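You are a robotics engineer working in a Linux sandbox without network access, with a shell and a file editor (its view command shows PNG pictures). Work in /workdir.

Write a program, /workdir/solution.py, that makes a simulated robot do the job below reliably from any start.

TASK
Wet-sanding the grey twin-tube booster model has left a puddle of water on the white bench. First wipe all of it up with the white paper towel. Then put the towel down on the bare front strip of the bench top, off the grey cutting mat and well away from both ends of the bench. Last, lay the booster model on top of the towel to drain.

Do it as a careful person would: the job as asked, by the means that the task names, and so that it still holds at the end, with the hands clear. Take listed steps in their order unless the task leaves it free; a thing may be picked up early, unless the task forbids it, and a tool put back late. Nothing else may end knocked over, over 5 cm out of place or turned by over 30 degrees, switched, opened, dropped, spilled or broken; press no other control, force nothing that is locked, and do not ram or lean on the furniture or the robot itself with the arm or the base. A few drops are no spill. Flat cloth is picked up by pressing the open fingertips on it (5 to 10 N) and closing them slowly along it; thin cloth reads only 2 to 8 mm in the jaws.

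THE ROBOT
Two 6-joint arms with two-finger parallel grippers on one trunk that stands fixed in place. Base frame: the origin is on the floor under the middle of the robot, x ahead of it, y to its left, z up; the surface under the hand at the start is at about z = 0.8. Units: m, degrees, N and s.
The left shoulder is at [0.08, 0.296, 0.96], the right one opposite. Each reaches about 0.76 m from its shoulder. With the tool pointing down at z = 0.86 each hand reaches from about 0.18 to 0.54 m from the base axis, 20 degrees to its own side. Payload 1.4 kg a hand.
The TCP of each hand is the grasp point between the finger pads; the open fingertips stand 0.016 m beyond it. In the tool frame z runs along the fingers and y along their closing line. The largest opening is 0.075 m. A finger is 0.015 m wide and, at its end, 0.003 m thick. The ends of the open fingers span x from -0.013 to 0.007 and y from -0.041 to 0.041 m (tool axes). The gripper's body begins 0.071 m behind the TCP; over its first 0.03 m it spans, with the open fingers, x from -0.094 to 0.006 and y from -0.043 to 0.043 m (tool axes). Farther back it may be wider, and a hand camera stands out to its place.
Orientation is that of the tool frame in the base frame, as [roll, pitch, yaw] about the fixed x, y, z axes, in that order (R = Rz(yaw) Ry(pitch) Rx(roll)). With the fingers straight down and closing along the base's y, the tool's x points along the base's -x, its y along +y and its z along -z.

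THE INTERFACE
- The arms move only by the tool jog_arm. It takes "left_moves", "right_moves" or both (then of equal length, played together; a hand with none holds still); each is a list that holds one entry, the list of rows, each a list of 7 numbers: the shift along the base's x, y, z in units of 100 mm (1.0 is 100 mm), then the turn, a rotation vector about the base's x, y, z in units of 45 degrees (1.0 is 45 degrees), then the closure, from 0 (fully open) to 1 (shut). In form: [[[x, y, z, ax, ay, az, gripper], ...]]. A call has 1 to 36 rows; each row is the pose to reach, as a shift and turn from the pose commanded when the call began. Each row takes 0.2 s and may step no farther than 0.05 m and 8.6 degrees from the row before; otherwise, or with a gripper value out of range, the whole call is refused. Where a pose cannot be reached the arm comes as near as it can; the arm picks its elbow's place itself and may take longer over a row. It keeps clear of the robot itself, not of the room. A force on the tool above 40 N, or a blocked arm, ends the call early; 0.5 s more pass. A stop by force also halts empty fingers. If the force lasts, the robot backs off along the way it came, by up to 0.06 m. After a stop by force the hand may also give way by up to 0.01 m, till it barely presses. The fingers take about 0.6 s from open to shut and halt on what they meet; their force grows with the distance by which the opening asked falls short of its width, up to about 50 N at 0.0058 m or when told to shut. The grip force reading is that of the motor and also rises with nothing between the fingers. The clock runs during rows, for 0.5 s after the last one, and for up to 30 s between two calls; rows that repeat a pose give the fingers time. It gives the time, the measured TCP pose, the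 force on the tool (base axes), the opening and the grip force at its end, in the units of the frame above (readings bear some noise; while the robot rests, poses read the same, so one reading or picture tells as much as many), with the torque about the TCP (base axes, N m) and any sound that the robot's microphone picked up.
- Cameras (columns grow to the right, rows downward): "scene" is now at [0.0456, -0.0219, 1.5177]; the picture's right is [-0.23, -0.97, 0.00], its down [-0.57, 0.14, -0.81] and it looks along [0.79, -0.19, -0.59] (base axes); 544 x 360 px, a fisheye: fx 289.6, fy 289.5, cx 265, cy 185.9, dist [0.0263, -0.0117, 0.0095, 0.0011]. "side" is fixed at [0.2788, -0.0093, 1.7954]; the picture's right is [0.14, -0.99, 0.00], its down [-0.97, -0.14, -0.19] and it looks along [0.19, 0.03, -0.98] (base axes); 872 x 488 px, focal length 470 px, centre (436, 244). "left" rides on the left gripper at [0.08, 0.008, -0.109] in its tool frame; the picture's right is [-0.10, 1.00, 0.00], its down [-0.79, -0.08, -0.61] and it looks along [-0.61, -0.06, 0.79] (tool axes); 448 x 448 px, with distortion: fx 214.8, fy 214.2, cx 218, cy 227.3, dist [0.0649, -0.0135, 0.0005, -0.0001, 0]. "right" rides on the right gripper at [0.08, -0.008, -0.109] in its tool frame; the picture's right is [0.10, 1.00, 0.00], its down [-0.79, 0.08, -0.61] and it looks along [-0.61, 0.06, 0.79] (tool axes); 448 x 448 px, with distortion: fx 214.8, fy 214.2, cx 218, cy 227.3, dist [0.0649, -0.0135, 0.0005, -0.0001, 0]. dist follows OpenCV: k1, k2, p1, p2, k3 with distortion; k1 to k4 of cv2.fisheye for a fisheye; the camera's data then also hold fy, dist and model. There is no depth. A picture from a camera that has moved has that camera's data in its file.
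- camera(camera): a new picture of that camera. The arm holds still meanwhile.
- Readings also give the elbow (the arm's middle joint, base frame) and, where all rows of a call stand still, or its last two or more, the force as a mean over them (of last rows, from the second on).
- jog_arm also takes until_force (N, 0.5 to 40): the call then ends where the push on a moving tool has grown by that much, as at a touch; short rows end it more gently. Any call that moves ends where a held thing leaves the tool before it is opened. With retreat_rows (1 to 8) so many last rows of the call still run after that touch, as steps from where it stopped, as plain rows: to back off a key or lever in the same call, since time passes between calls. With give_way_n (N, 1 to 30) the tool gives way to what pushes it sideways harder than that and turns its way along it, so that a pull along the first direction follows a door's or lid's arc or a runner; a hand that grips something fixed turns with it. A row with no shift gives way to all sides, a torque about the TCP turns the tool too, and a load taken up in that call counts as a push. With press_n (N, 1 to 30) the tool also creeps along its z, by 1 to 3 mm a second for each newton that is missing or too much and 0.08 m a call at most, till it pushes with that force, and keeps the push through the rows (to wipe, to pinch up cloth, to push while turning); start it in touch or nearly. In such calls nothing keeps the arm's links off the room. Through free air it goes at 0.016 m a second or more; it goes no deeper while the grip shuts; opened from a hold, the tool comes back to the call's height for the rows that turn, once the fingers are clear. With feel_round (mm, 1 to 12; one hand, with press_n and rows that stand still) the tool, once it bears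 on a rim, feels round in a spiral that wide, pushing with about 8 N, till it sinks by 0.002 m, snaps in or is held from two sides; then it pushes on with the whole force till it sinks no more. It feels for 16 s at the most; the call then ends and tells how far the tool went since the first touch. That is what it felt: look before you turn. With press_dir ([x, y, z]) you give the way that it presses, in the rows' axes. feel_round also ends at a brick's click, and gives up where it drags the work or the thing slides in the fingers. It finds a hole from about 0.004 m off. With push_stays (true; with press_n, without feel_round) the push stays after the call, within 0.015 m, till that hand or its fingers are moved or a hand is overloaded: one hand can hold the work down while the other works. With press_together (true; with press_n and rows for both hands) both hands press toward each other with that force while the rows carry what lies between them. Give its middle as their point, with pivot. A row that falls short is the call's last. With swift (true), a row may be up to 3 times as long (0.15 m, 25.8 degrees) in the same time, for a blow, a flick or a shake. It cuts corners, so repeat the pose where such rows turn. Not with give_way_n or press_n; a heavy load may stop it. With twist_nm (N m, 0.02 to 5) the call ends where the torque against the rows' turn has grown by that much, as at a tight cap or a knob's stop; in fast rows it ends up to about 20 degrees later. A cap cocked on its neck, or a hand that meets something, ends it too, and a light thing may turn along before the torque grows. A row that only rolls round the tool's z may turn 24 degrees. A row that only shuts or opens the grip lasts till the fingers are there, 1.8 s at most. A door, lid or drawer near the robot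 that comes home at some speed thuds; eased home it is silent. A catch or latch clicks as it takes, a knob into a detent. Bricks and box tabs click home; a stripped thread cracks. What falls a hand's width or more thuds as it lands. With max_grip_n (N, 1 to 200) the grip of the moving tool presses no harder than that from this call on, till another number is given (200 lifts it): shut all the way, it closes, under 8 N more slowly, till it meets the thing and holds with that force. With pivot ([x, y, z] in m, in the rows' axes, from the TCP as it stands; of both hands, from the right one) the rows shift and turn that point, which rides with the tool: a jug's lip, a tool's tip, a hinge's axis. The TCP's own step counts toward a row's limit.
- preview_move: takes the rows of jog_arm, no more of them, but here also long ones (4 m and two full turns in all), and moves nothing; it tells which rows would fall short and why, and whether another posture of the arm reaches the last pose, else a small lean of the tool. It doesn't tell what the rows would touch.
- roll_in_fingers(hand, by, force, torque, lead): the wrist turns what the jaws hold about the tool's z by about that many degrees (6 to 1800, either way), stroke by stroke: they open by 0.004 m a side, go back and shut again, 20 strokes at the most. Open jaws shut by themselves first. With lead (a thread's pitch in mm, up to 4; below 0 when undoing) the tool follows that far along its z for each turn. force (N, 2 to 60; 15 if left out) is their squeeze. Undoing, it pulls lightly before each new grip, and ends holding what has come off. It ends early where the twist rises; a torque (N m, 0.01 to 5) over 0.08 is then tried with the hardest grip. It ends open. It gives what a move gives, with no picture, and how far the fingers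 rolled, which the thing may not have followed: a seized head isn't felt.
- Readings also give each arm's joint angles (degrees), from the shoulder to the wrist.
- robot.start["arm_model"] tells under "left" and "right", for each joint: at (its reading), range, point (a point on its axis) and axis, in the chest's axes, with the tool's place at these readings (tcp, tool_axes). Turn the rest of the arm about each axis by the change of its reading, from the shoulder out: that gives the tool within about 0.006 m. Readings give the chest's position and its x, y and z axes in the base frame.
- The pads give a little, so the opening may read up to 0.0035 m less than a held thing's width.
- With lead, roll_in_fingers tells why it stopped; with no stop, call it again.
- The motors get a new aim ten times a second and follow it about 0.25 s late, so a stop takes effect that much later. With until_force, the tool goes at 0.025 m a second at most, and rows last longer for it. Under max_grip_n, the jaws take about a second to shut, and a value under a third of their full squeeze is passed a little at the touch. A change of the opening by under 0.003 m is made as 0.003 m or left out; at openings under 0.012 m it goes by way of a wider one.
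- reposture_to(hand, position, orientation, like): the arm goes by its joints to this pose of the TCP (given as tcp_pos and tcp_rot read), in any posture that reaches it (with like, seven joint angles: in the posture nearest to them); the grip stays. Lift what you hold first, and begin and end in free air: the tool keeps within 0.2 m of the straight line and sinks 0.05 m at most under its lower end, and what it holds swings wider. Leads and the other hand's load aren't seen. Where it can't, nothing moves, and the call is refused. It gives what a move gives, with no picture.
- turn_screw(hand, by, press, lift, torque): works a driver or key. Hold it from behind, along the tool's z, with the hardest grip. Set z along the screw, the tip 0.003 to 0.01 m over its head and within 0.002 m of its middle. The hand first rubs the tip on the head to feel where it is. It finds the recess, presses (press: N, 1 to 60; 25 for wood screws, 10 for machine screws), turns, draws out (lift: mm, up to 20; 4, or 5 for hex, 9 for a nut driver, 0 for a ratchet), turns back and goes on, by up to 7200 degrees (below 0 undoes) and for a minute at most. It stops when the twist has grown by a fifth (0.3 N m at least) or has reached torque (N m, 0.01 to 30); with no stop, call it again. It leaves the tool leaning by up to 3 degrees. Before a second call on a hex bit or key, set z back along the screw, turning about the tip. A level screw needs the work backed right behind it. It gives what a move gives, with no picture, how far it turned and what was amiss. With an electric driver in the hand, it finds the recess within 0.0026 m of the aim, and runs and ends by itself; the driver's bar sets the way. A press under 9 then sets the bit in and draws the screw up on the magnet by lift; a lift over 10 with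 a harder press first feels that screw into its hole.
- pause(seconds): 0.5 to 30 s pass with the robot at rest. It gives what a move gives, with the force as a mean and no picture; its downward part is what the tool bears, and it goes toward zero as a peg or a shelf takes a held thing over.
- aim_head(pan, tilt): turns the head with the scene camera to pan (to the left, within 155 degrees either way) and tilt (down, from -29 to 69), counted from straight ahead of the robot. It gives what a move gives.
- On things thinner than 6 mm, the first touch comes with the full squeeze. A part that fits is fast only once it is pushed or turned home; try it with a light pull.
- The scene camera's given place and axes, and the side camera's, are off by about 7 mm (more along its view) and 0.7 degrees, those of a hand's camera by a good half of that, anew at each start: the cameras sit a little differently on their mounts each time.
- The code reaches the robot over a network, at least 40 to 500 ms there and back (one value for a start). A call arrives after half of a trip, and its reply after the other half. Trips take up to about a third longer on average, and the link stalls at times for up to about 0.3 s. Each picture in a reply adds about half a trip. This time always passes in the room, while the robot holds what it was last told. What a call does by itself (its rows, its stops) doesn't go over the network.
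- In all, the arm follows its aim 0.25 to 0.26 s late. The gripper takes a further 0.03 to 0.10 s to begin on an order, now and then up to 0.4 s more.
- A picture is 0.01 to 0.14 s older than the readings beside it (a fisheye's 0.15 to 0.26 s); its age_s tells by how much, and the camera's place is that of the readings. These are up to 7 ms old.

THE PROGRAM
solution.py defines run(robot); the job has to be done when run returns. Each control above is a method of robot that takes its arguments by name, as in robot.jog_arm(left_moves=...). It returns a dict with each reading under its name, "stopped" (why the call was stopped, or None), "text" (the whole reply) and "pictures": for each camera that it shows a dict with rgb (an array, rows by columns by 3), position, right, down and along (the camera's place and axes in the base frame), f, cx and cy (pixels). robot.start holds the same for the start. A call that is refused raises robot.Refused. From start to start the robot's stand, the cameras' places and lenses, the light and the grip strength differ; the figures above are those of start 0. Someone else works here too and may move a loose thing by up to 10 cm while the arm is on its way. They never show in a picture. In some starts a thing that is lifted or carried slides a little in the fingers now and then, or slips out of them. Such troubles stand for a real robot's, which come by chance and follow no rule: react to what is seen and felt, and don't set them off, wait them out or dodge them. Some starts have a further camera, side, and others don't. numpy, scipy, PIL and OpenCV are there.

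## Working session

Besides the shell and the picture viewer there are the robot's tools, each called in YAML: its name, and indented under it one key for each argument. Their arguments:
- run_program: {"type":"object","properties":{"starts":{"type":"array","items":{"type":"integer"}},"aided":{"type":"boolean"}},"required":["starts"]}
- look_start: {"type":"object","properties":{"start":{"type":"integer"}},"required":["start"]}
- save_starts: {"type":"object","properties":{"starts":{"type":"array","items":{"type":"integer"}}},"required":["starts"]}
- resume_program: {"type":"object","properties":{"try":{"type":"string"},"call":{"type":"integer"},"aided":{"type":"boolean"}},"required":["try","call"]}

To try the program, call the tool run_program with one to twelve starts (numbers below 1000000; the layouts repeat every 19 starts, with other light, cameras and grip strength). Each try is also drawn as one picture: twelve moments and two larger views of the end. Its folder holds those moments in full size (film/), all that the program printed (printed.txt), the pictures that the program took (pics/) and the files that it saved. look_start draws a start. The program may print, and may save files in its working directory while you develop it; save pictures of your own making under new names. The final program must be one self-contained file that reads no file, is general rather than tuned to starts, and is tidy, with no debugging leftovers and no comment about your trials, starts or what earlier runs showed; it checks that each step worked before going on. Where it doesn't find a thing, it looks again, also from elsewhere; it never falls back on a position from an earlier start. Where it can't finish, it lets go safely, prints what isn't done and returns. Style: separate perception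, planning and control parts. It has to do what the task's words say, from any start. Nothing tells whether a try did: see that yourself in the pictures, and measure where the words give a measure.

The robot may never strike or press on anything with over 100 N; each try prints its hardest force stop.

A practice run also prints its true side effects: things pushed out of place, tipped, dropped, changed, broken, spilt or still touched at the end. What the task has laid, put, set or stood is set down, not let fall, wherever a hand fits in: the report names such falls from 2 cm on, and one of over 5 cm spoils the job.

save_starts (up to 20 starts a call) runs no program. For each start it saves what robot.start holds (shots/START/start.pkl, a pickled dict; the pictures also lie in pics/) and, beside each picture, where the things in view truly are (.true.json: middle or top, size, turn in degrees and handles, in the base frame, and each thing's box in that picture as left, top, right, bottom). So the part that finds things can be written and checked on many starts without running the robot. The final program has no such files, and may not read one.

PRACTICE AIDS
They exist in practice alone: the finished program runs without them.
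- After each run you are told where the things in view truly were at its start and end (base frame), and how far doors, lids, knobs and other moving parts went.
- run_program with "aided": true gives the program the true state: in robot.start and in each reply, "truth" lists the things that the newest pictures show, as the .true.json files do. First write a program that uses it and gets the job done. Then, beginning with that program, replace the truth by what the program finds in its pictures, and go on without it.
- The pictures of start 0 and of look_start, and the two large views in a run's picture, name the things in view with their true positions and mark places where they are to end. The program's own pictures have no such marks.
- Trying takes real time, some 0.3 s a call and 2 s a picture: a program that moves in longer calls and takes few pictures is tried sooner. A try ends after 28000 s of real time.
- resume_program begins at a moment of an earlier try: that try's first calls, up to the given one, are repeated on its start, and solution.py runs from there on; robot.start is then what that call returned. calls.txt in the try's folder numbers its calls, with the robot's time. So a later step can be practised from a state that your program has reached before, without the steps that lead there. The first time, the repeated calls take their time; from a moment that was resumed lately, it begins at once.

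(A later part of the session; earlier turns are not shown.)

```bash
cd /workdir; cat > dump.py <<'E'
import pickle,json,glob,sys
for s in range(19):
    d=pickle.load(open(f'shots/{s}/start.pkl','rb'))
    print('==',s,list(d['pictures']),d['left_tcp_pos'],d['right_tcp_pos'],d['head pan, tilt'],d['chest position'])
    th={}
    for f in glob.glob(f'shots/{s}/pics/*.true.json'):
        for t in json.load(open(f))['things']: th[t['name']]=t
    for n in ['paper towel','bench front','twin booster model','cutting mat','display base','curled sandpaper']:
        t=dict(th.get(n,{}));
        for k in ['box','own_corners','name']: t.pop(k,None)
        print('  ',n,t)
    print('   others',[n for n in th])
E
python3 dump.py
```

```text
== 0 ['scene', 'right', 'left', 'side'] [0.3175, 0.2361, 1.0147] [0.2635, -0.0734, 0.9908] [-13.5, 35.9] [0.0001, 0.0001, 0.9599]
   paper towel {'centre': [0.61, -0.06, 0.802], 'corners': [[0.754, -0.129, 0.803], [0.745, 0.026, 0.802], [0.466, 0.009, 0.803], [0.475, -0.146, 0.803]], 'top_z': 0.804, 'lies_open': 1.0}
   bench front {'top': [0.345, 0.05, 0.8], 'size': [1.2, 0.26], 'yaw': -90.0}
   twin booster model {'centre': [0.603, 0.147, 0.818], 'size': [0.222, 0.075, 0.033], 'yaw': -126.0, 'tilt': 0, 'foot_top_z': [0.802, 0.835]}
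   cutting mat {'centre': [0.672, 0.101, 0.801], 'size': [0.484, 0.331, 0.002], 'yaw': -90.0, 'tilt': 0, 'foot_top_z': [0.8, 0.802]}
   display base {'centre': [0.58, -0.225, 0.81], 'size': [0.1, 0.1, 0.02], 'yaw': -90.0, 'tilt': 0, 'foot_top_z': [0.8, 0.82]}
   curled sandpaper {'centre': [0.66, 0.123, 0.804], 'corners': [[0.687, 0.135, 0.802], [0.66, 0.152, 0.802], [0.634, 0.112, 0.802], [0.661, 0.095, 0.802]], 'top_z': 0.807, 'lies_open': 1.0}
   others ['paper towel', 'bench front', 'twin booster model', 'display base', 'unpainted model wing', 'black clamp handle', 'curled sandpaper', 'spring clamp', 'flat sandpaper', 'cutting mat', 'stirring stick', 'wide brush']
== 1 ['scene', 'right', 'left', 'side'] [0.2981, 0.1475, 1.028] [0.3096, -0.1243, 0.9902] [12.2, 53.8] [0.0, 0.0001, 0.9599]
   paper towel {'centre': [0.61, -0.16, 0.802], 'corners': [[0.754, -0.229, 0.803], [0.745, -0.074, 0.802], [0.466, -0.091, 0.803], [0.475, -0.246, 0.803]], 'top_z': 0.804, 'lies_open': 1.0}
   bench front {'top': [0.345, -0.05, 0.8], 'size': [1.2, 0.26], 'yaw': -90.0}
   twin booster model {'centre': [0.603, 0.046, 0.818], 'size': [0.222, 0.075, 0.033], 'yaw': -126.0, 'tilt': 0, 'foot_top_z': [0.802, 0.835]}
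   cutting mat {'centre': [0.672, 0.001, 0.801], 'size': [0.484, 0.331, 0.002], 'yaw': -90.0, 'tilt': 0, 'foot_top_z': [0.8, 0.802]}
   display base {'centre': [0.58, -0.325, 0.81], 'size': [0.1, 0.1, 0.02], 'yaw': -90.0, 'tilt': 0, 'foot_top_z': [0.8, 0.82]}
   curled sandpaper {'centre': [0.66, 0.023, 0.804], 'corners': [[0.687, 0.035, 0.802], [0.66, 0.052, 0.802], [0.634, 0.012, 0.802], [0.661, -0.006, 0.802]], 'top_z': 0.807, 'lies_open': 1.0}
   others ['paper towel', 'bench front', 'twin booster model', 'display base', 'unpainted model wing', 'curled sandpaper', 'black clamp handle', 'cutting mat', 'spring clamp']
== 2 ['scene', 'right', 'left', 'side'] [0.2967, 0.1552, 1.0241] [0.265, -0.0675, 0.9908] [-11.7, 68.8] [-0.0, 0.0001, 0.96]
   paper towel {'centre': [0.61, -0.11, 0.802], 'corners': [[0.754, -0.179, 0.803], [0.745, -0.024, 0.802], [0.466, -0.041, 0.803], [0.475, -0.196, 0.803]], 'top_z': 0.804, 'lies_open': 1.0}
   bench front {'top': [0.345, 0.0, 0.8], 'size': [1.2, 0.26], 'yaw': -90.0}
   twin booster model {'centre': [0.603, 0.097, 0.818], 'size': [0.222, 0.075, 0.033], 'yaw': -126.0, 'tilt': 0, 'foot_top_z': [0.802, 0.835]}
   cutting mat {'centre': [0.672, 0.051, 0.801], 'size': [0.484, 0.331, 0.002], 'yaw': -90.0, 'tilt': 0, 'foot_top_z': [0.8, 0.802]}
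   display base {'centre': [0.58, -0.275, 0.81], 'size': [0.1, 0.1, 0.02], 'yaw': -90.0, 'tilt': 0, 'foot_top_z': [0.8, 0.82]}
   curled sandpaper {'centre': [0.66, 0.073, 0.804], 'corners': [[0.687, 0.085, 0.802], [0.66, 0.102, 0.802], [0.634, 0.062, 0.802], [0.661, 0.045, 0.802]], 'top_z': 0.807, 'lies_open': 1.0}
   others ['paper towel', 'bench front', 'twin booster model', 'display base', 'curled sandpaper', 'unpainted model wing', 'black clamp handle', 'cutting mat']
== 3 ['scene', 'right', 'left', 'side'] [0.2842, 0.1775, 0.9902] [0.2628, -0.0746, 0.9897] [-37.5, 68.8] [0.0001, 0.0, 0.9599]
   paper towel {'centre': [0.61, -0.06, 0.802], 'corners': [[0.754, -0.129, 0.803], [0.745, 0.026, 0.802], [0.466, 0.009, 0.803], [0.475, -0.146, 0.803]], 'top_z': 0.804, 'lies_open': 1.0}
   bench front {'top': [0.345, 0.05, 0.8], 'size': [1.2, 0.26], 'yaw': -90.0}
   twin booster model {'centre': [0.603, 0.146, 0.818], 'size': [0.222, 0.075, 0.033], 'yaw': -126.0, 'tilt': 0, 'foot_top_z': [0.802, 0.835]}
   cutting mat {'centre': [0.672, 0.101, 0.801], 'size': [0.484, 0.331, 0.002], 'yaw': -90.0, 'tilt': 0, 'foot_top_z': [0.8, 0.802]}
   display base {'centre': [0.58, -0.225, 0.81], 'size': [0.1, 0.1, 0.02], 'yaw': -90.0, 'tilt': 0, 'foot_top_z': [0.8, 0.82]}
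   curled sandpaper {'centre': [0.66, 0.123, 0.804], 'corners': [[0.687, 0.135, 0.802], [0.66, 0.152, 0.802], [0.634, 0.112, 0.802], [0.661, 0.094, 0.802]], 'top_z': 0.807, 'lies_open': 1.0}
   others ['paper towel', 'bench front', 'twin booster model', 'display base', 'curled sandpaper', 'cutting mat', 'unpainted model wing', 'black clamp handle']
== 4 ['scene', 'right', 'left', 'side'] [0.3002, 0.147, 0.9903] [0.3061, -0.131, 0.9906] [29.1, 57.2] [0.0, 0.0, 0.96]
   paper towel {'centre': [0.61, -0.16, 0.802], 'corners': [[0.754, -0.229, 0.803], [0.745, -0.074, 0.802], [0.466, -0.091, 0.803], [0.475, -0.246, 0.803]], 'top_z': 0.804, 'lies_open': 1.0}
   bench front {'top': [0.345, -0.05, 0.8], 'size': [1.2, 0.26], 'yaw': -90.0}
   twin booster model {'centre': [0.603, 0.046, 0.818], 'size': [0.222, 0.075, 0.033], 'yaw': -126.0, 'tilt': 0, 'foot_top_z': [0.802, 0.835]}
   cutting mat {'centre': [0.672, 0.001, 0.801], 'size': [0.484, 0.331, 0.002], 'yaw': -90.0, 'tilt': 0, 'foot_top_z': [0.8, 0.802]}
   display base {'centre': [0.58, -0.325, 0.81], 'size': [0.1, 0.1, 0.02], 'yaw': -90.0, 'tilt': 0, 'foot_top_z': [0.8, 0.82]}
   curled sandpaper {'centre': [0.66, 0.023, 0.804], 'corners': [[0.687, 0.035, 0.802], [0.66, 0.052, 0.802], [0.634, 0.012, 0.802], [0.661, -0.006, 0.802]], 'top_z': 0.807, 'lies_open': 1.0}
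   others ['paper towel', 'bench front', 'twin booster model', 'display base', 'unpainted model wing', 'black clamp handle', 'curled sandpaper', 'spring clamp', 'cutting mat', 'flat sandpaper', 'stirring stick', 'wide brush']
== 5 ['scene', 'right', 'left', 'side'] [0.3063, 0.1292, 0.9908] [0.3057, -0.1315, 1.0113] [-4.4, 35.8] [0.0, 0.0001, 0.9601]
   paper towel {'centre': [0.61, -0.11, 0.802], 'corners': [[0.754, -0.179, 0.803], [0.745, -0.024, 0.802], [0.466, -0.041, 0.803], [0.475, -0.196, 0.803]], 'top_z': 0.804, 'lies_open': 1.0}
   bench front {'top': [0.345, 0.0, 0.8], 'size': [1.2, 0.26], 'yaw': -90.0}
   twin booster model {'centre': [0.603, 0.096, 0.818], 'size': [0.222, 0.075, 0.033], 'yaw': -126.0, 'tilt': 0, 'foot_top_z': [0.802, 0.835]}
   cutting mat {'centre': [0.672, 0.051, 0.801], 'size': [0.484, 0.331, 0.002], 'yaw': -90.0, 'tilt': 0, 'foot_top_z': [0.8, 0.802]}
   display base {'centre': [0.58, -0.275, 0.81], 'size': [0.1, 0.1, 0.02], 'yaw': -90.0, 'tilt': 0, 'foot_top_z': [0.8, 0.82]}
   curled sandpaper {'centre': [0.66, 0.073, 0.804], 'corners': [[0.687, 0.085, 0.802], [0.66, 0.102, 0.802], [0.634, 0.062, 0.802], [0.661, 0.044, 0.802]], 'top_z': 0.807, 'lies_open': 1.0}
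   others ['paper towel', 'bench front', 'twin booster model', 'display base', 'curled sandpaper', 'cutting mat', 'unpainted model wing', 'black clamp handle', 'wide brush', 'round brush', 'spring clamp']
== 6 ['scene', 'right', 'left', 'side'] [0.3116, 0.2432, 0.9898] [0.2704, -0.0433, 0.9904] [-22.0, 60.5] [-0.0001, -0.0001, 0.96]
   paper towel {'centre': [0.61, -0.06, 0.802], 'corners': [[0.754, -0.129, 0.803], [0.745, 0.026, 0.802], [0.466, 0.009, 0.803], [0.475, -0.146, 0.803]], 'top_z': 0.804, 'lies_open': 1.0}
   bench front {'top': [0.345, 0.05, 0.8], 'size': [1.2, 0.26], 'yaw': -90.0}
   twin booster model {'centre': [0.603, 0.146, 0.818], 'size': [0.222, 0.075, 0.033], 'yaw': -126.0, 'tilt': 0, 'foot_top_z': [0.802, 0.835]}
   cutting mat {'centre': [0.672, 0.101, 0.801], 'size': [0.484, 0.331, 0.002], 'yaw': -90.0, 'tilt': 0, 'foot_top_z': [0.8, 0.802]}
   display base {'centre': [0.58, -0.225, 0.81], 'size': [0.1, 0.1, 0.02], 'yaw': -90.0, 'tilt': 0, 'foot_top_z': [0.8, 0.82]}
   curled sandpaper {'centre': [0.66, 0.123, 0.804], 'corners': [[0.687, 0.135, 0.802], [0.66, 0.152, 0.802], [0.634, 0.112, 0.802], [0.661, 0.094, 0.802]], 'top_z': 0.807, 'lies_open': 1.0}
   others ['paper towel', 'bench front', 'twin booster model', 'unpainted model wing', 'display base', 'black clamp handle', 'curled sandpaper', 'spring clamp', 'flat sandpaper', 'stirring stick', 'cutting mat']
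== 7 ['scene', 'right', 'left', 'side'] [0.3131, 0.1131, 0.9909] [0.2948, -0.1527, 0.9907] [2.3, 68.8] [-0.0001, 0.0, 0.9599]
   paper towel {'centre': [0.61, -0.16, 0.802], 'corners': [[0.754, -0.229, 0.803], [0.745, -0.074, 0.802], [0.466, -0.091, 0.803], [0.475, -0.246, 0.803]], 'top_z': 0.804, 'lies_open': 1.0}
   bench front {'top': [0.345, -0.05, 0.8], 'size': [1.2, 0.26], 'yaw': -90.0}
   twin booster model {'centre': [0.603, 0.046, 0.818], 'size': [0.222, 0.075, 0.033], 'yaw': -126.0, 'tilt': 0, 'foot_top_z': [0.802, 0.835]}
   cutting mat {'centre': [0.672, 0.001, 0.801], 'size': [0.484, 0.331, 0.002], 'yaw': -90.0, 'tilt': 0, 'foot_top_z': [0.8, 0.802]}
   display base {'centre': [0.58, -0.325, 0.81], 'size': [0.1, 0.1, 0.02], 'yaw': -90.0, 'tilt': 0, 'foot_top_z': [0.8, 0.82]}
   curled sandpaper {'centre': [0.66, 0.023, 0.804], 'corners': [[0.687, 0.035, 0.802], [0.66, 0.052, 0.802], [0.634, 0.012, 0.802], [0.661, -0.006, 0.802]], 'top_z': 0.807, 'lies_open': 1.0}
   others ['paper towel', 'bench front', 'twin booster model', 'display base', 'unpainted model wing', 'curled sandpaper', 'black clamp handle', 'cutting mat', 'spring clamp', 'flat sandpaper', 'wide brush', 'stirring stick']
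== 8 ['scene', 'right', 'left', 'side'] [0.3044, 0.1383, 0.9902] [0.3126, -0.1145, 0.9912] [6.3, 45.7] [0.0, -0.0001, 0.9599]
   paper towel {'centre': [0.61, -0.11, 0.802], 'corners': [[0.754, -0.179, 0.803], [0.745, -0.024, 0.802], [0.466, -0.041, 0.803], [0.475, -0.196, 0.803]], 'top_z': 0.804, 'lies_open': 1.0}
   bench front {'top': [0.345, 0.0, 0.8], 'size': [1.2, 0.26], 'yaw': -90.0}
   twin booster model {'centre': [0.603, 0.096, 0.818], 'size': [0.222, 0.075, 0.033], 'yaw': -126.0, 'tilt': 0, 'foot_top_z': [0.802, 0.835]}
   cutting mat {'centre': [0.672, 0.051, 0.801], 'size': [0.484, 0.331, 0.002], 'yaw': -90.0, 'tilt': 0, 'foot_top_z': [0.8, 0.802]}
   display base {'centre': [0.58, -0.275, 0.81], 'size': [0.1, 0.1, 0.02], 'yaw': -90.0, 'tilt': 0, 'foot_top_z': [0.8, 0.82]}
   curled sandpaper {'centre': [0.66, 0.073, 0.804], 'corners': [[0.687, 0.085, 0.802], [0.66, 0.102, 0.802], [0.634, 0.062, 0.802], [0.661, 0.044, 0.802]], 'top_z': 0.807, 'lies_open': 1.0}
   others ['paper towel', 'bench front', 'twin booster model', 'display base', 'curled sandpaper', 'wide brush', 'cutting mat', 'unpainted model wing', 'black clamp handle', 'round brush', 'spring clamp']
== 9 ['scene', 'right', 'left', 'side'] [0.345, 0.2754, 0.9903] [0.2668, -0.0623, 0.9908] [-26.8, 56.8] [0.0, -0.0, 0.96]
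   paper towel {'centre': [0.61, -0.06, 0.802], 'corners': [[0.754, -0.129, 0.803], [0.745, 0.026, 0.802], [0.466, 0.009, 0.803], [0.475, -0.146, 0.803]], 'top_z': 0.804, 'lies_open': 1.0}
   bench front {'top': [0.345, 0.05, 0.8], 'size': [1.2, 0.26], 'yaw': -90.0}
   twin booster model {'centre': [0.603, 0.146, 0.818], 'size': [0.222, 0.075, 0.033], 'yaw': -126.0, 'tilt': 0, 'foot_top_z': [0.802, 0.835]}
   cutting mat {'centre': [0.672, 0.101, 0.801], 'size': [0.484, 0.331, 0.002], 'yaw': -90.0, 'tilt': 0, 'foot_top_z': [0.8, 0.802]}
   display base {'centre': [0.58, -0.225, 0.81], 'size': [0.1, 0.1, 0.02], 'yaw': -90.0, 'tilt': 0, 'foot_top_z': [0.8, 0.82]}
   curled sandpaper {'centre': [0.66, 0.123, 0.804], 'corners': [[0.687, 0.135, 0.802], [0.66, 0.152, 0.802], [0.634, 0.112, 0.802], [0.661, 0.094, 0.802]], 'top_z': 0.807, 'lies_open': 1.0}
   others ['paper towel', 'bench front', 'twin booster model', 'unpainted model wing', 'black clamp handle', 'spring clamp', 'flat sandpaper', 'stirring stick', 'display base', 'curled sandpaper', 'cutting mat']
== 10 ['scene', 'right', 'left', 'side'] [0.2578, 0.0891, 1.014] [0.2911, -0.1655, 0.9905] [26.8, 46.2] [0.0, -0.0001, 0.9601]
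   paper towel {'centre': [0.61, -0.16, 0.802], 'corners': [[0.754, -0.229, 0.803], [0.745, -0.074, 0.802], [0.466, -0.091, 0.803], [0.475, -0.246, 0.803]], 'top_z': 0.804, 'lies_open': 1.0}
   bench front {'top': [0.345, -0.05, 0.8], 'size': [1.2, 0.26], 'yaw': -90.0}
   twin booster model {'centre': [0.603, 0.047, 0.818], 'size': [0.222, 0.075, 0.033], 'yaw': -126.0, 'tilt': 0, 'foot_top_z': [0.802, 0.835]}
   cutting mat {}
   display base {'centre': [0.58, -0.325, 0.81], 'size': [0.1, 0.1, 0.02], 'yaw': -90.0, 'tilt': 0, 'foot_top_z': [0.8, 0.82]}
   curled sandpaper {}
   others ['paper towel', 'bench front', 'twin booster model', 'display base', 'wide brush']
== 11 ['scene', 'right', 'left', 'side'] [0.2983, 0.1482, 0.9903] [0.3057, -0.1327, 1.0126] [10.3, 49.0] [0.0, 0.0001, 0.96]
   paper towel {'centre': [0.61, -0.11, 0.802], 'corners': [[0.754, -0.179, 0.803], [0.745, -0.024, 0.802], [0.466, -0.041, 0.803], [0.475, -0.196, 0.803]], 'top_z': 0.804, 'lies_open': 1.0}
   bench front {'top': [0.345, 0.0, 0.8], 'size': [1.2, 0.26], 'yaw': -90.0}
   twin booster model {'centre': [0.603, 0.096, 0.818], 'size': [0.222, 0.075, 0.033], 'yaw': -126.0, 'tilt': 0, 'foot_top_z': [0.802, 0.835]}
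   cutting mat {'centre': [0.672, 0.051, 0.801], 'size': [0.484, 0.331, 0.002], 'yaw': -90.0, 'tilt': 0, 'foot_top_z': [0.8, 0.802]}
   display base {'centre': [0.58, -0.275, 0.81], 'size': [0.1, 0.1, 0.02], 'yaw': -90.0, 'tilt': 0, 'foot_top_z': [0.8, 0.82]}
   curled sandpaper {'centre': [0.66, 0.073, 0.804], 'corners': [[0.687, 0.085, 0.802], [0.66, 0.102, 0.802], [0.634, 0.062, 0.802], [0.661, 0.044, 0.802]], 'top_z': 0.807, 'lies_open': 1.0}
   others ['paper towel', 'bench front', 'twin booster model', 'display base', 'curled sandpaper', 'unpainted model wing', 'wide brush', 'black clamp handle', 'cutting mat', 'round brush', 'spring clamp']
== 12 ['scene', 'right', 'left', 'side'] [0.316, 0.2358, 0.9899] [0.2685, -0.0543, 0.9905] [0.3, 57.5] [0.0001, 0.0, 0.96]
   paper towel {'centre': [0.61, -0.06, 0.802], 'corners': [[0.754, -0.129, 0.803], [0.745, 0.026, 0.802], [0.466, 0.009, 0.803], [0.475, -0.146, 0.803]], 'top_z': 0.804, 'lies_open': 1.0}
   bench front {'top': [0.345, 0.05, 0.8], 'size': [1.2, 0.26], 'yaw': -90.0}
   twin booster model {'centre': [0.603, 0.146, 0.818], 'size': [0.222, 0.075, 0.033], 'yaw': -126.0, 'tilt': 0, 'foot_top_z': [0.802, 0.835]}
   cutting mat {'centre': [0.672, 0.101, 0.801], 'size': [0.484, 0.331, 0.002], 'yaw': -90.0, 'tilt': 0, 'foot_top_z': [0.8, 0.802]}
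   display base {'centre': [0.58, -0.225, 0.81], 'size': [0.1, 0.1, 0.02], 'yaw': -90.0, 'tilt': 0, 'foot_top_z': [0.8, 0.82]}
   curled sandpaper {'centre': [0.66, 0.123, 0.804], 'corners': [[0.687, 0.135, 0.802], [0.66, 0.152, 0.802], [0.634, 0.112, 0.802], [0.661, 0.094, 0.802]], 'top_z': 0.807, 'lies_open': 1.0}
   others ['paper towel', 'bench front', 'twin booster model', 'unpainted model wing', 'display base', 'black clamp handle', 'curled sandpaper', 'spring clamp', 'flat sandpaper', 'cutting mat', 'stirring stick']
== 13 ['scene', 'right', 'left', 'side'] [0.3116, 0.1187, 0.9908] [0.2984, -0.1507, 0.9903] [10.0, 62.4] [-0.0002, 0.0001, 0.9601]
   paper towel {'centre': [0.61, -0.16, 0.802], 'corners': [[0.754, -0.229, 0.803], [0.745, -0.074, 0.802], [0.466, -0.091, 0.803], [0.475, -0.246, 0.803]], 'top_z': 0.804, 'lies_open': 1.0}
   bench front {'top': [0.345, -0.05, 0.8], 'size': [1.2, 0.26], 'yaw': -90.0}
   twin booster model {'centre': [0.603, 0.046, 0.818], 'size': [0.222, 0.075, 0.033], 'yaw': -126.0, 'tilt': 0, 'foot_top_z': [0.802, 0.835]}
   cutting mat {'centre': [0.672, 0.001, 0.801], 'size': [0.484, 0.331, 0.002], 'yaw': -90.0, 'tilt': 0, 'foot_top_z': [0.8, 0.802]}
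   display base {'centre': [0.58, -0.325, 0.81], 'size': [0.1, 0.1, 0.02], 'yaw': -90.0, 'tilt': 0, 'foot_top_z': [0.8, 0.82]}
   curled sandpaper {'centre': [0.66, 0.023, 0.804], 'corners': [[0.687, 0.035, 0.802], [0.66, 0.052, 0.802], [0.634, 0.012, 0.802], [0.661, -0.006, 0.802]], 'top_z': 0.807, 'lies_open': 1.0}
   others ['paper towel', 'bench front', 'twin booster model', 'display base', 'unpainted model wing', 'curled sandpaper', 'black clamp handle', 'spring clamp', 'cutting mat', 'flat sandpaper', 'wide brush', 'stirring stick']
== 14 ['scene', 'right', 'left', 'side'] [0.2905, 0.1659, 0.9903] [0.3075, -0.1268, 0.9903] [-4.6, 67.3] [0.0001, 0.0001, 0.96]
   paper towel {'centre': [0.61, -0.11, 0.802], 'corners': [[0.754, -0.179, 0.803], [0.745, -0.024, 0.802], [0.466, -0.041, 0.803], [0.475, -0.196, 0.803]], 'top_z': 0.804, 'lies_open': 1.0}
   bench front {'top': [0.345, 0.0, 0.8], 'size': [1.2, 0.26], 'yaw': -90.0}
   twin booster model {'centre': [0.603, 0.096, 0.818], 'size': [0.222, 0.075, 0.033], 'yaw': -126.0, 'tilt': 0, 'foot_top_z': [0.802, 0.835]}
   cutting mat {'centre': [0.672, 0.051, 0.801], 'size': [0.484, 0.331, 0.002], 'yaw': -90.0, 'tilt': 0, 'foot_top_z': [0.8, 0.802]}
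   display base {'centre': [0.58, -0.275, 0.81], 'size': [0.1, 0.1, 0.02], 'yaw': -90.0, 'tilt': 0, 'foot_top_z': [0.8, 0.82]}
   curled sandpaper {'centre': [0.66, 0.073, 0.804], 'corners': [[0.687, 0.085, 0.802], [0.66, 0.102, 0.802], [0.634, 0.062, 0.802], [0.661, 0.044, 0.802]], 'top_z': 0.807, 'lies_open': 1.0}
   others ['paper towel', 'bench front', 'twin booster model', 'display base', 'unpainted model wing', 'wide brush', 'curled sandpaper', 'black clamp handle', 'round brush', 'cutting mat', 'spring clamp']
== 15 ['scene', 'right', 'left', 'side'] [0.3133, 0.1107, 0.9907] [0.2957, -0.153, 0.9903] [27.2, 35.8] [-0.0001, -0.0, 0.9601]
   paper towel {'centre': [0.61, -0.16, 0.802], 'corners': [[0.754, -0.229, 0.803], [0.745, -0.074, 0.802], [0.466, -0.091, 0.803], [0.475, -0.246, 0.803]], 'top_z': 0.804, 'lies_open': 1.0}
   bench front {'top': [0.345, -0.05, 0.8], 'size': [1.2, 0.26], 'yaw': -90.0}
   twin booster model {'centre': [0.603, 0.046, 0.818], 'size': [0.222, 0.075, 0.033], 'yaw': -126.0, 'tilt': 0, 'foot_top_z': [0.802, 0.835]}
   cutting mat {'centre': [0.672, 0.001, 0.801], 'size': [0.484, 0.331, 0.002], 'yaw': -90.0, 'tilt': 0, 'foot_top_z': [0.8, 0.802]}
   display base {'centre': [0.58, -0.325, 0.81], 'size': [0.1, 0.1, 0.02], 'yaw': -90.0, 'tilt': 0, 'foot_top_z': [0.8, 0.82]}
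   curled sandpaper {'centre': [0.66, 0.023, 0.804], 'corners': [[0.687, 0.035, 0.802], [0.66, 0.052, 0.802], [0.634, 0.012, 0.802], [0.661, -0.006, 0.802]], 'top_z': 0.807, 'lies_open': 1.0}
   others ['paper towel', 'bench front', 'twin booster model', 'display base', 'curled sandpaper', 'unpainted model wing', 'black clamp handle', 'cutting mat', 'spring clamp', 'flat sandpaper', 'wide brush']
== 16 ['scene', 'right', 'left', 'side'] [0.3048, 0.1332, 1.016] [0.2675, -0.0659, 0.994] [16.0, 68.8] [0.0002, 0.0, 0.9601]
   paper towel {'centre': [0.61, -0.11, 0.802], 'corners': [[0.754, -0.179, 0.803], [0.745, -0.024, 0.802], [0.466, -0.041, 0.803], [0.475, -0.196, 0.803]], 'top_z': 0.804, 'lies_open': 1.0}
   bench front {'top': [0.345, 0.0, 0.8], 'size': [1.2, 0.26], 'yaw': -90.0}
   twin booster model {'centre': [0.603, 0.096, 0.818], 'size': [0.222, 0.075, 0.033], 'yaw': -126.0, 'tilt': 0, 'foot_top_z': [0.802, 0.835]}
   cutting mat {'centre': [0.672, 0.051, 0.801], 'size': [0.484, 0.331, 0.002], 'yaw': -90.0, 'tilt': 0, 'foot_top_z': [0.8, 0.802]}
   display base {'centre': [0.58, -0.275, 0.81], 'size': [0.1, 0.1, 0.02], 'yaw': -90.0, 'tilt': 0, 'foot_top_z': [0.8, 0.82]}
   curled sandpaper {'centre': [0.66, 0.073, 0.804], 'corners': [[0.687, 0.085, 0.802], [0.66, 0.102, 0.802], [0.634, 0.062, 0.802], [0.661, 0.044, 0.802]], 'top_z': 0.807, 'lies_open': 1.0}
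   others ['paper towel', 'bench front', 'twin booster model', 'curled sandpaper', 'display base', 'cutting mat', 'unpainted model wing', 'black clamp handle']
== 17 ['scene', 'right', 'left', 'side'] [0.2851, 0.1747, 0.9897] [0.3058, -0.1341, 0.9905] [-10.0, 68.8] [-0.0001, 0.0002, 0.96]
   paper towel {'centre': [0.61, -0.11, 0.802], 'corners': [[0.754, -0.179, 0.803], [0.745, -0.024, 0.802], [0.466, -0.041, 0.803], [0.475, -0.196, 0.803]], 'top_z': 0.804, 'lies_open': 1.0}
   bench front {'top': [0.345, 0.0, 0.8], 'size': [1.2, 0.26], 'yaw': -90.0}
   twin booster model {'centre': [0.603, 0.096, 0.818], 'size': [0.222, 0.075, 0.033], 'yaw': -126.0, 'tilt': 0, 'foot_top_z': [0.802, 0.835]}
   cutting mat {'centre': [0.672, 0.051, 0.801], 'size': [0.484, 0.331, 0.002], 'yaw': -90.0, 'tilt': 0, 'foot_top_z': [0.8, 0.802]}
   display base {'centre': [0.58, -0.275, 0.81], 'size': [0.1, 0.1, 0.02], 'yaw': -90.0, 'tilt': 0, 'foot_top_z': [0.8, 0.82]}
   curled sandpaper {'centre': [0.66, 0.073, 0.804], 'corners': [[0.687, 0.085, 0.802], [0.66, 0.102, 0.802], [0.634, 0.062, 0.802], [0.661, 0.044, 0.802]], 'top_z': 0.807, 'lies_open': 1.0}
   others ['paper towel', 'bench front', 'twin booster model', 'display base', 'unpainted model wing', 'wide brush', 'black clamp handle', 'curled sandpaper', 'round brush', 'spring clamp', 'cutting mat']
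== 18 ['scene', 'right', 'left', 'side'] [0.3062, 0.131, 0.9908] [0.2652, -0.0701, 1.022] [-7.1, 53.6] [-0.0001, 0.0002, 0.9601]
   paper towel {'centre': [0.61, -0.11, 0.802], 'corners': [[0.754, -0.179, 0.803], [0.745, -0.024, 0.802], [0.466, -0.041, 0.803], [0.475, -0.196, 0.803]], 'top_z': 0.804, 'lies_open': 1.0}
   bench front {'top': [0.345, 0.0, 0.8], 'size': [1.2, 0.26], 'yaw': -90.0}
   twin booster model {'centre': [0.603, 0.096, 0.818], 'size': [0.222, 0.075, 0.033], 'yaw': -126.0, 'tilt': 0, 'foot_top_z': [0.802, 0.835]}
   cutting mat {'centre': [0.672, 0.051, 0.801], 'size': [0.484, 0.331, 0.002], 'yaw': -90.0, 'tilt': 0, 'foot_top_z': [0.8, 0.802]}
   display base {'centre': [0.58, -0.275, 0.81], 'size': [0.1, 0.1, 0.02], 'yaw': -90.0, 'tilt': 0, 'foot_top_z': [0.8, 0.82]}
   curled sandpaper {'centre': [0.66, 0.073, 0.804], 'corners': [[0.687, 0.085, 0.802], [0.66, 0.102, 0.802], [0.634, 0.062, 0.802], [0.661, 0.044, 0.802]], 'top_z': 0.807, 'lies_open': 1.0}
   others ['paper towel', 'bench front', 'twin booster model', 'curled sandpaper', 'cutting mat', 'display base', 'black clamp handle', 'unpainted model wing']
```

```bash
cd /workdir; mkdir -p view; python3 -c "
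from PIL import Image
ims=[Image.open(f'shots/{s}/pics/000_side.png') for s in range(19)]
for k in range(0,19,6):
    W=Image.new('RGB',(872*2,488*3))
    for i,im in enumerate(ims[k:k+6]): W.paste(im,((i%2)*872,(i//2)*488))
    W.save(f'view/side{k}.png')
"
```

```text
(no output)
```

View /workdir/view/side0.png

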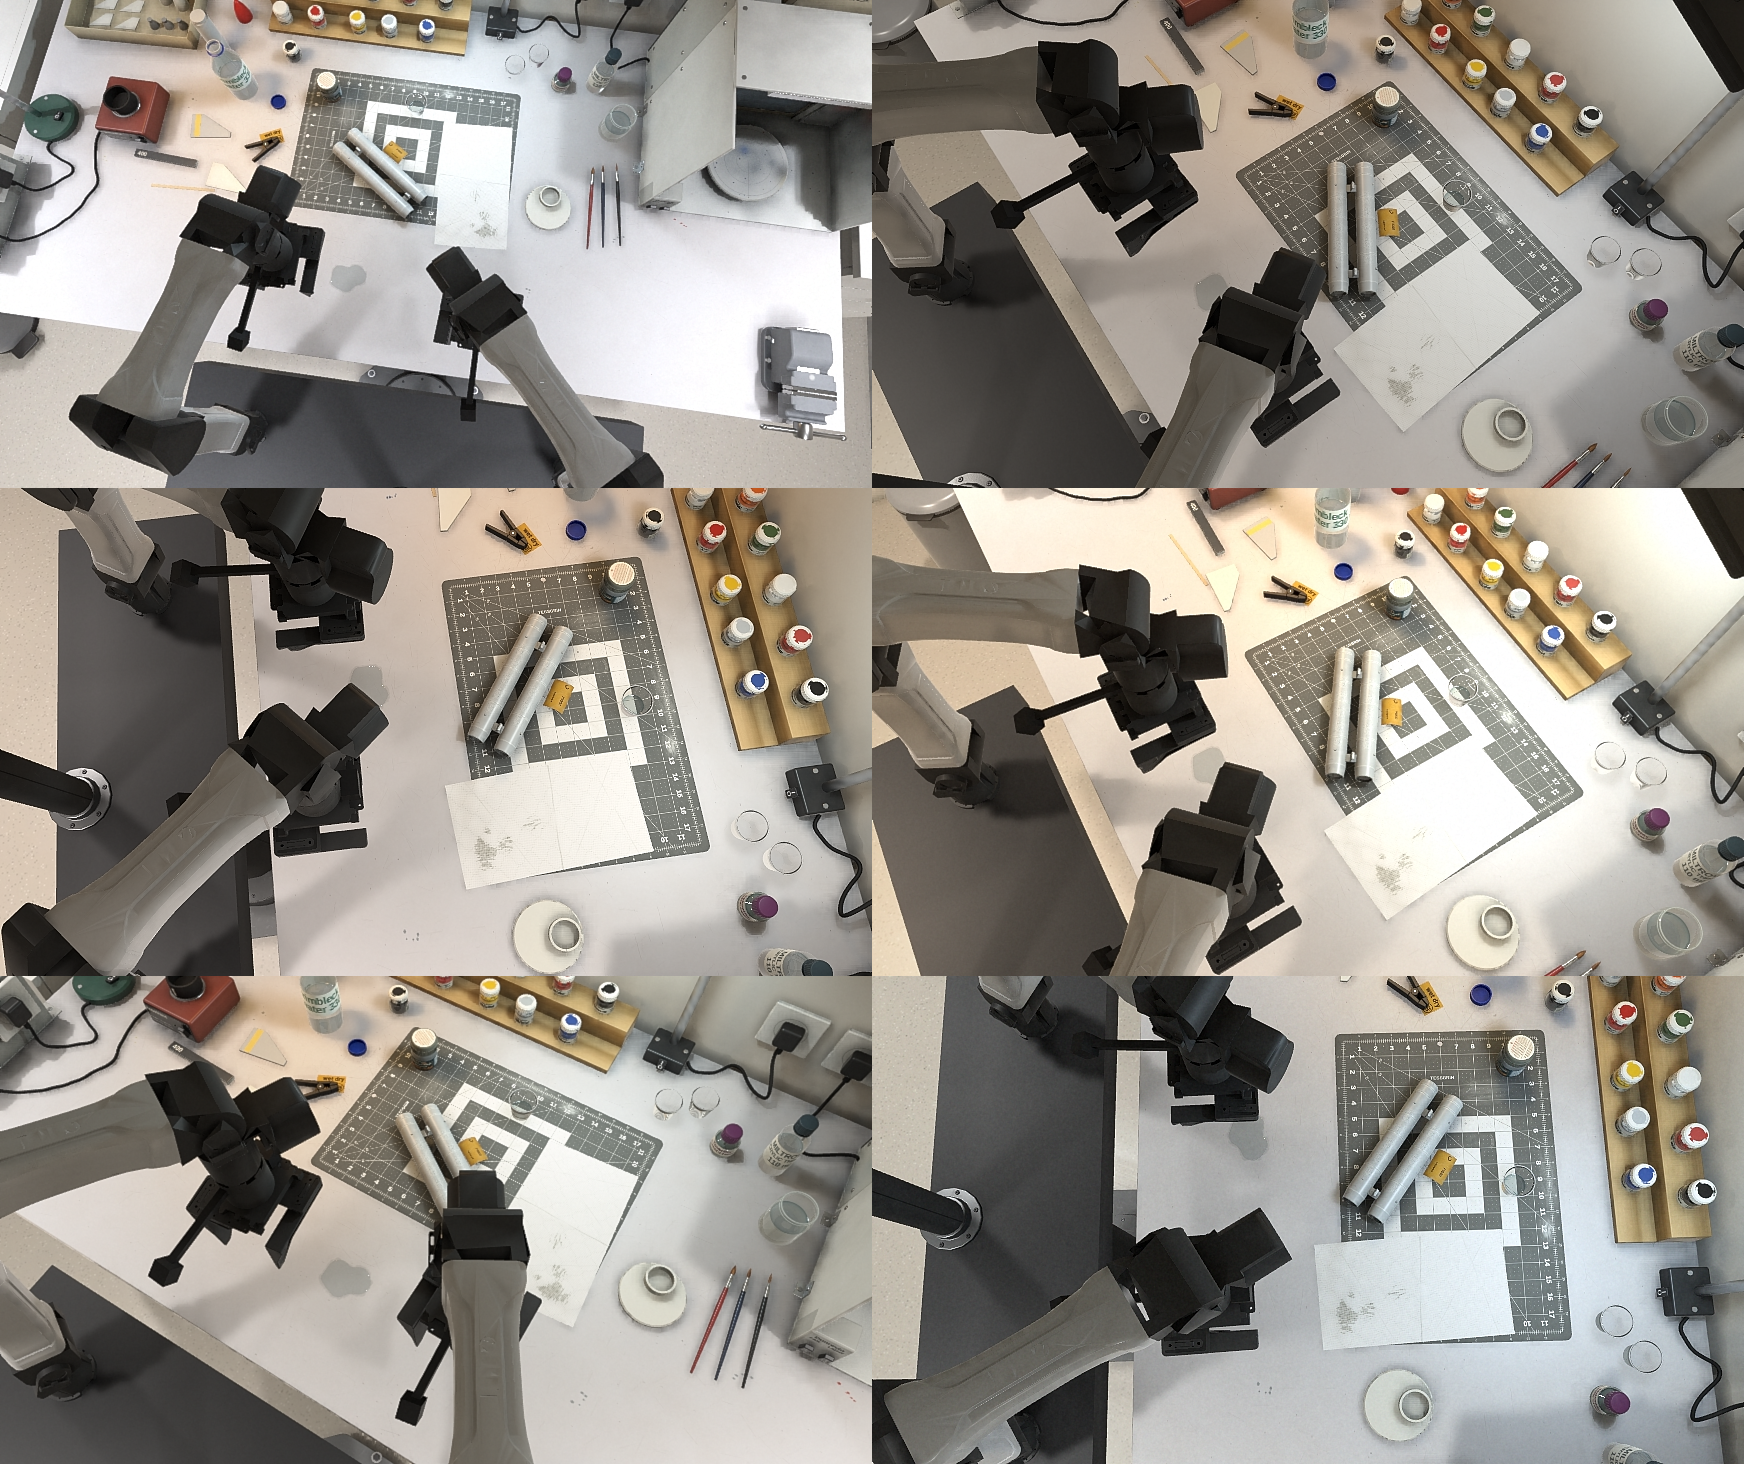

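View /workdir/view/side6.png

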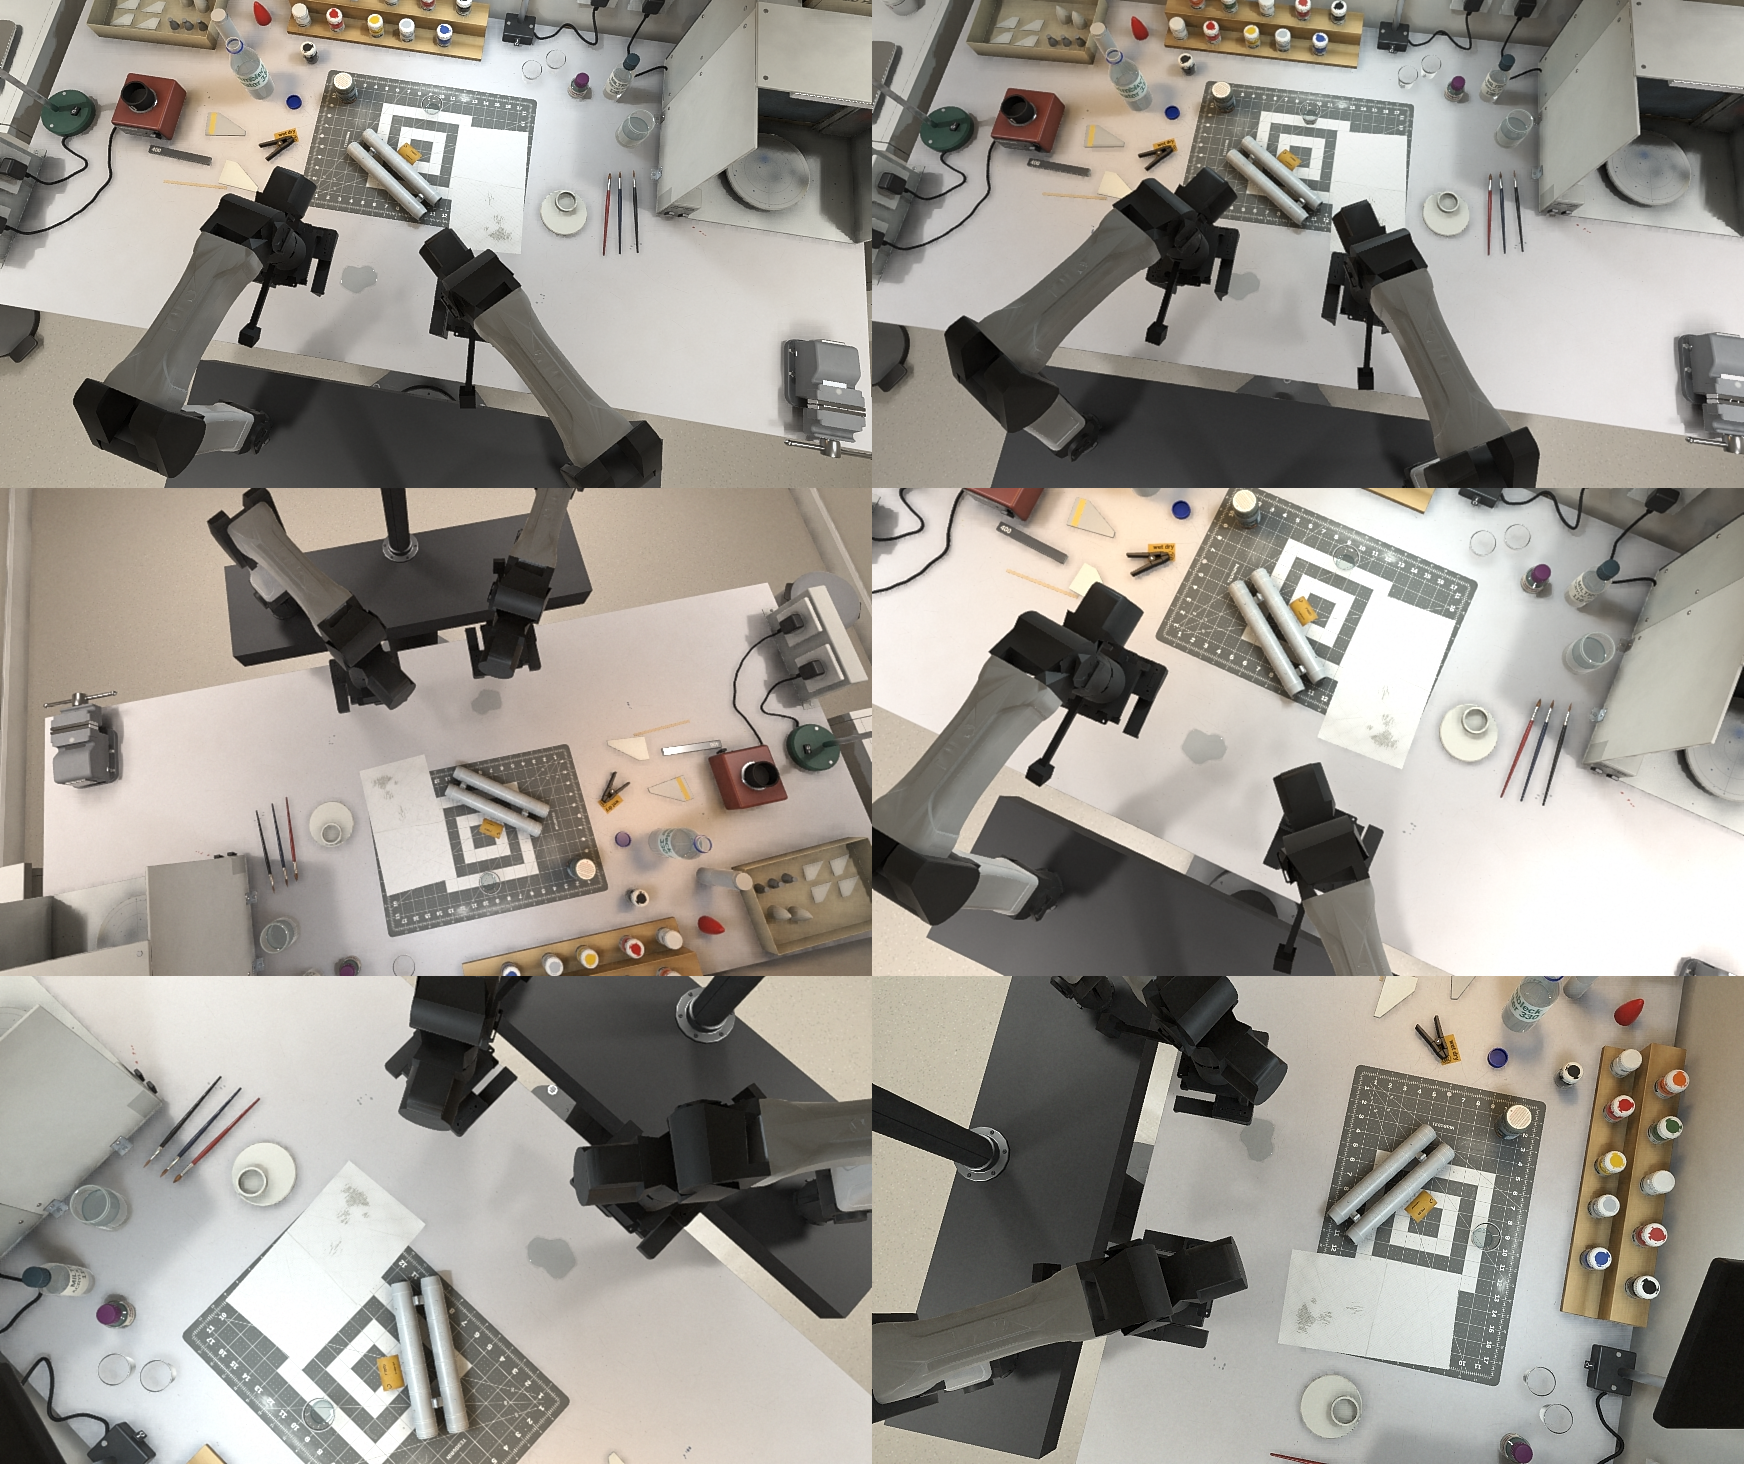

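```bash
cd /workdir; python3 -c "
from PIL import Image
ims=[Image.open(f'shots/{s}/pics/000_scene.png') for s in range(19)]
print([i.size for i in ims])
print([Image.open(f'shots/{s}/pics/000_left.png').size for s in range(19)])
W=Image.new('RGB',(544*3,360*4))
for i,im in enumerate(ims[0:12]): W.paste(im,((i%3)*544,(i//3)*360))
W.save(f'view/scene.png')
"; for s in 0 1 2 3 4 5; do cat shots/$s/pics/000_scene.json; echo; cat shots/$s/pics/000_left.json; echo;  done
```

```text
[(544, 360), (544, 360), (544, 360), (544, 360), (544, 360), (544, 360), (544, 360), (544, 360), (544, 360), (544, 360), (544, 360), (544, 360), (544, 360), (544, 360), (544, 360), (544, 360), (544, 360), (544, 360), (544, 360)]
[(448, 448), (448, 448), (448, 448), (448, 448), (448, 448), (448, 448), (448, 448), (448, 448), (448, 448), (448, 448), (448, 448), (448, 448), (448, 448), (448, 448), (448, 448), (448, 448), (448, 448), (448, 448), (448, 448)]
{"position": [0.0456, -0.0219, 1.5177], "right": [-0.2331, -0.9724, 0.0], "down": [-0.5702, 0.1367, -0.81], "along": [0.7877, -0.1888, -0.5864], "f": 289.6, "cx": 265.0, "cy": 185.9, "fy": 289.5, "dist": [0.0263, -0.0117, 0.0095, 0.0011], "model": "fisheye", "age_s": 0.232}
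{"position": [0.2367, 0.2424, 1.1235], "right": [0.0973, 0.9952, 0.0049], "down": [0.7836, -0.0797, 0.6161], "along": [0.6136, -0.0561, -0.7877], "f": 214.8, "cx": 218.0, "cy": 227.3, "fy": 214.2, "dist": [0.0649, -0.0135, 0.0005, -0.0001, 0], "model": "radial", "age_s": 0.017}
{"position": [0.0305, 0.0166, 1.4906], "right": [0.2117, -0.9773, 0.0], "down": [-0.7884, -0.1707, -0.591], "along": [0.5776, 0.1251, -0.8067], "f": 289.6, "cx": 265.0, "cy": 185.9, "fy": 289.5, "dist": [0.0263, -0.0117, 0.0095, 0.0011], "model": "fisheye", "age_s": 0.175}
{"position": [0.217, 0.157, 1.1374], "right": [0.1014, 0.9948, -0.0081], "down": [0.7876, -0.0753, 0.6116], "along": [0.6078, -0.0684, -0.7911], "f": 214.8, "cx": 218.0, "cy": 227.3, "fy": 214.2, "dist": [0.0649, -0.0135, 0.0005, -0.0001, 0], "model": "radial", "age_s": 0.025}
{"position": [0.0116, -0.0119, 1.4726], "right": [-0.2027, -0.9792, 0.0], "down": [-0.9127, 0.1889, -0.3624], "along": [0.3548, -0.0735, -0.932], "f": 289.6, "cx": 265.0, "cy": 185.9, "fy": 289.5, "dist": [0.0263, -0.0117, 0.0095, 0.0011], "model": "fisheye", "age_s": 0.205}
{"position": [0.2155, 0.1641, 1.1329], "right": [0.0984, 0.9952, 0.0019], "down": [0.7833, -0.0787, 0.6167], "along": [0.6138, -0.0592, -0.7872], "f": 214.8, "cx": 218.0, "cy": 227.3, "fy": 214.2, "dist": [0.0649, -0.0135, 0.0005, -0.0001, 0], "model": "radial", "age_s": 0.024}
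{"position": [0.0007, -0.0359, 1.4726], "right": [-0.609, -0.7931, 0.0], "down": [-0.7392, 0.5677, -0.3624], "along": [0.2874, -0.2207, -0.932], "f": 289.6, "cx": 265.0, "cy": 185.9, "fy": 289.5, "dist": [0.0263, -0.0117, 0.0095, 0.0011], "model": "fisheye", "age_s": 0.196}
{"position": [0.2027, 0.1855, 1.0991], "right": [0.0966, 0.9953, 0.0048], "down": [0.7849, -0.0791, 0.6146], "along": [0.6121, -0.0556, -0.7888], "f": 214.8, "cx": 218.0, "cy": 227.3, "fy": 214.2, "dist": [0.0649, -0.0135, 0.0005, -0.0001, 0], "model": "radial", "age_s": 0.033}
{"position": [0.0188, 0.0361, 1.4861], "right": [0.4869, -0.8735, 0.0], "down": [-0.7341, -0.4092, -0.5418], "along": [0.4733, 0.2638, -0.8405], "f": 289.6, "cx": 265.0, "cy": 185.9, "fy": 289.5, "dist": [0.0263, -0.0117, 0.0095, 0.0011], "model": "fisheye", "age_s": 0.171}
{"position": [0.2202, 0.1535, 1.0993], "right": [0.1007, 0.9949, 0.0045], "down": [0.7848, -0.0821, 0.6142], "along": [0.6114, -0.0583, -0.7892], "f": 214.8, "cx": 218.0, "cy": 227.3, "fy": 214.2, "dist": [0.0649, -0.0135, 0.0005, -0.0001, 0], "model": "radial", "age_s": 0.03}
{"position": [0.048, -0.0072, 1.5179], "right": [-0.0767, -0.9971, 0.0], "down": [-0.5829, 0.0448, -0.8113], "along": [0.8089, -0.0622, -0.5846], "f": 289.6, "cx": 265.0, "cy": 185.9, "fy": 289.5, "dist": [0.0263, -0.0117, 0.0095, 0.0011], "model": "fisheye", "age_s": 0.205}
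{"position": [0.2254, 0.1394, 1.0999], "right": [0.1026, 0.9947, -0.0101], "down": [0.7868, -0.0749, 0.6126], "along": [0.6086, -0.0708, -0.7903], "f": 214.8, "cx": 218.0, "cy": 227.3, "fy": 214.2, "dist": [0.0649, -0.0135, 0.0005, -0.0001, 0], "model": "radial", "age_s": 0.116}
```

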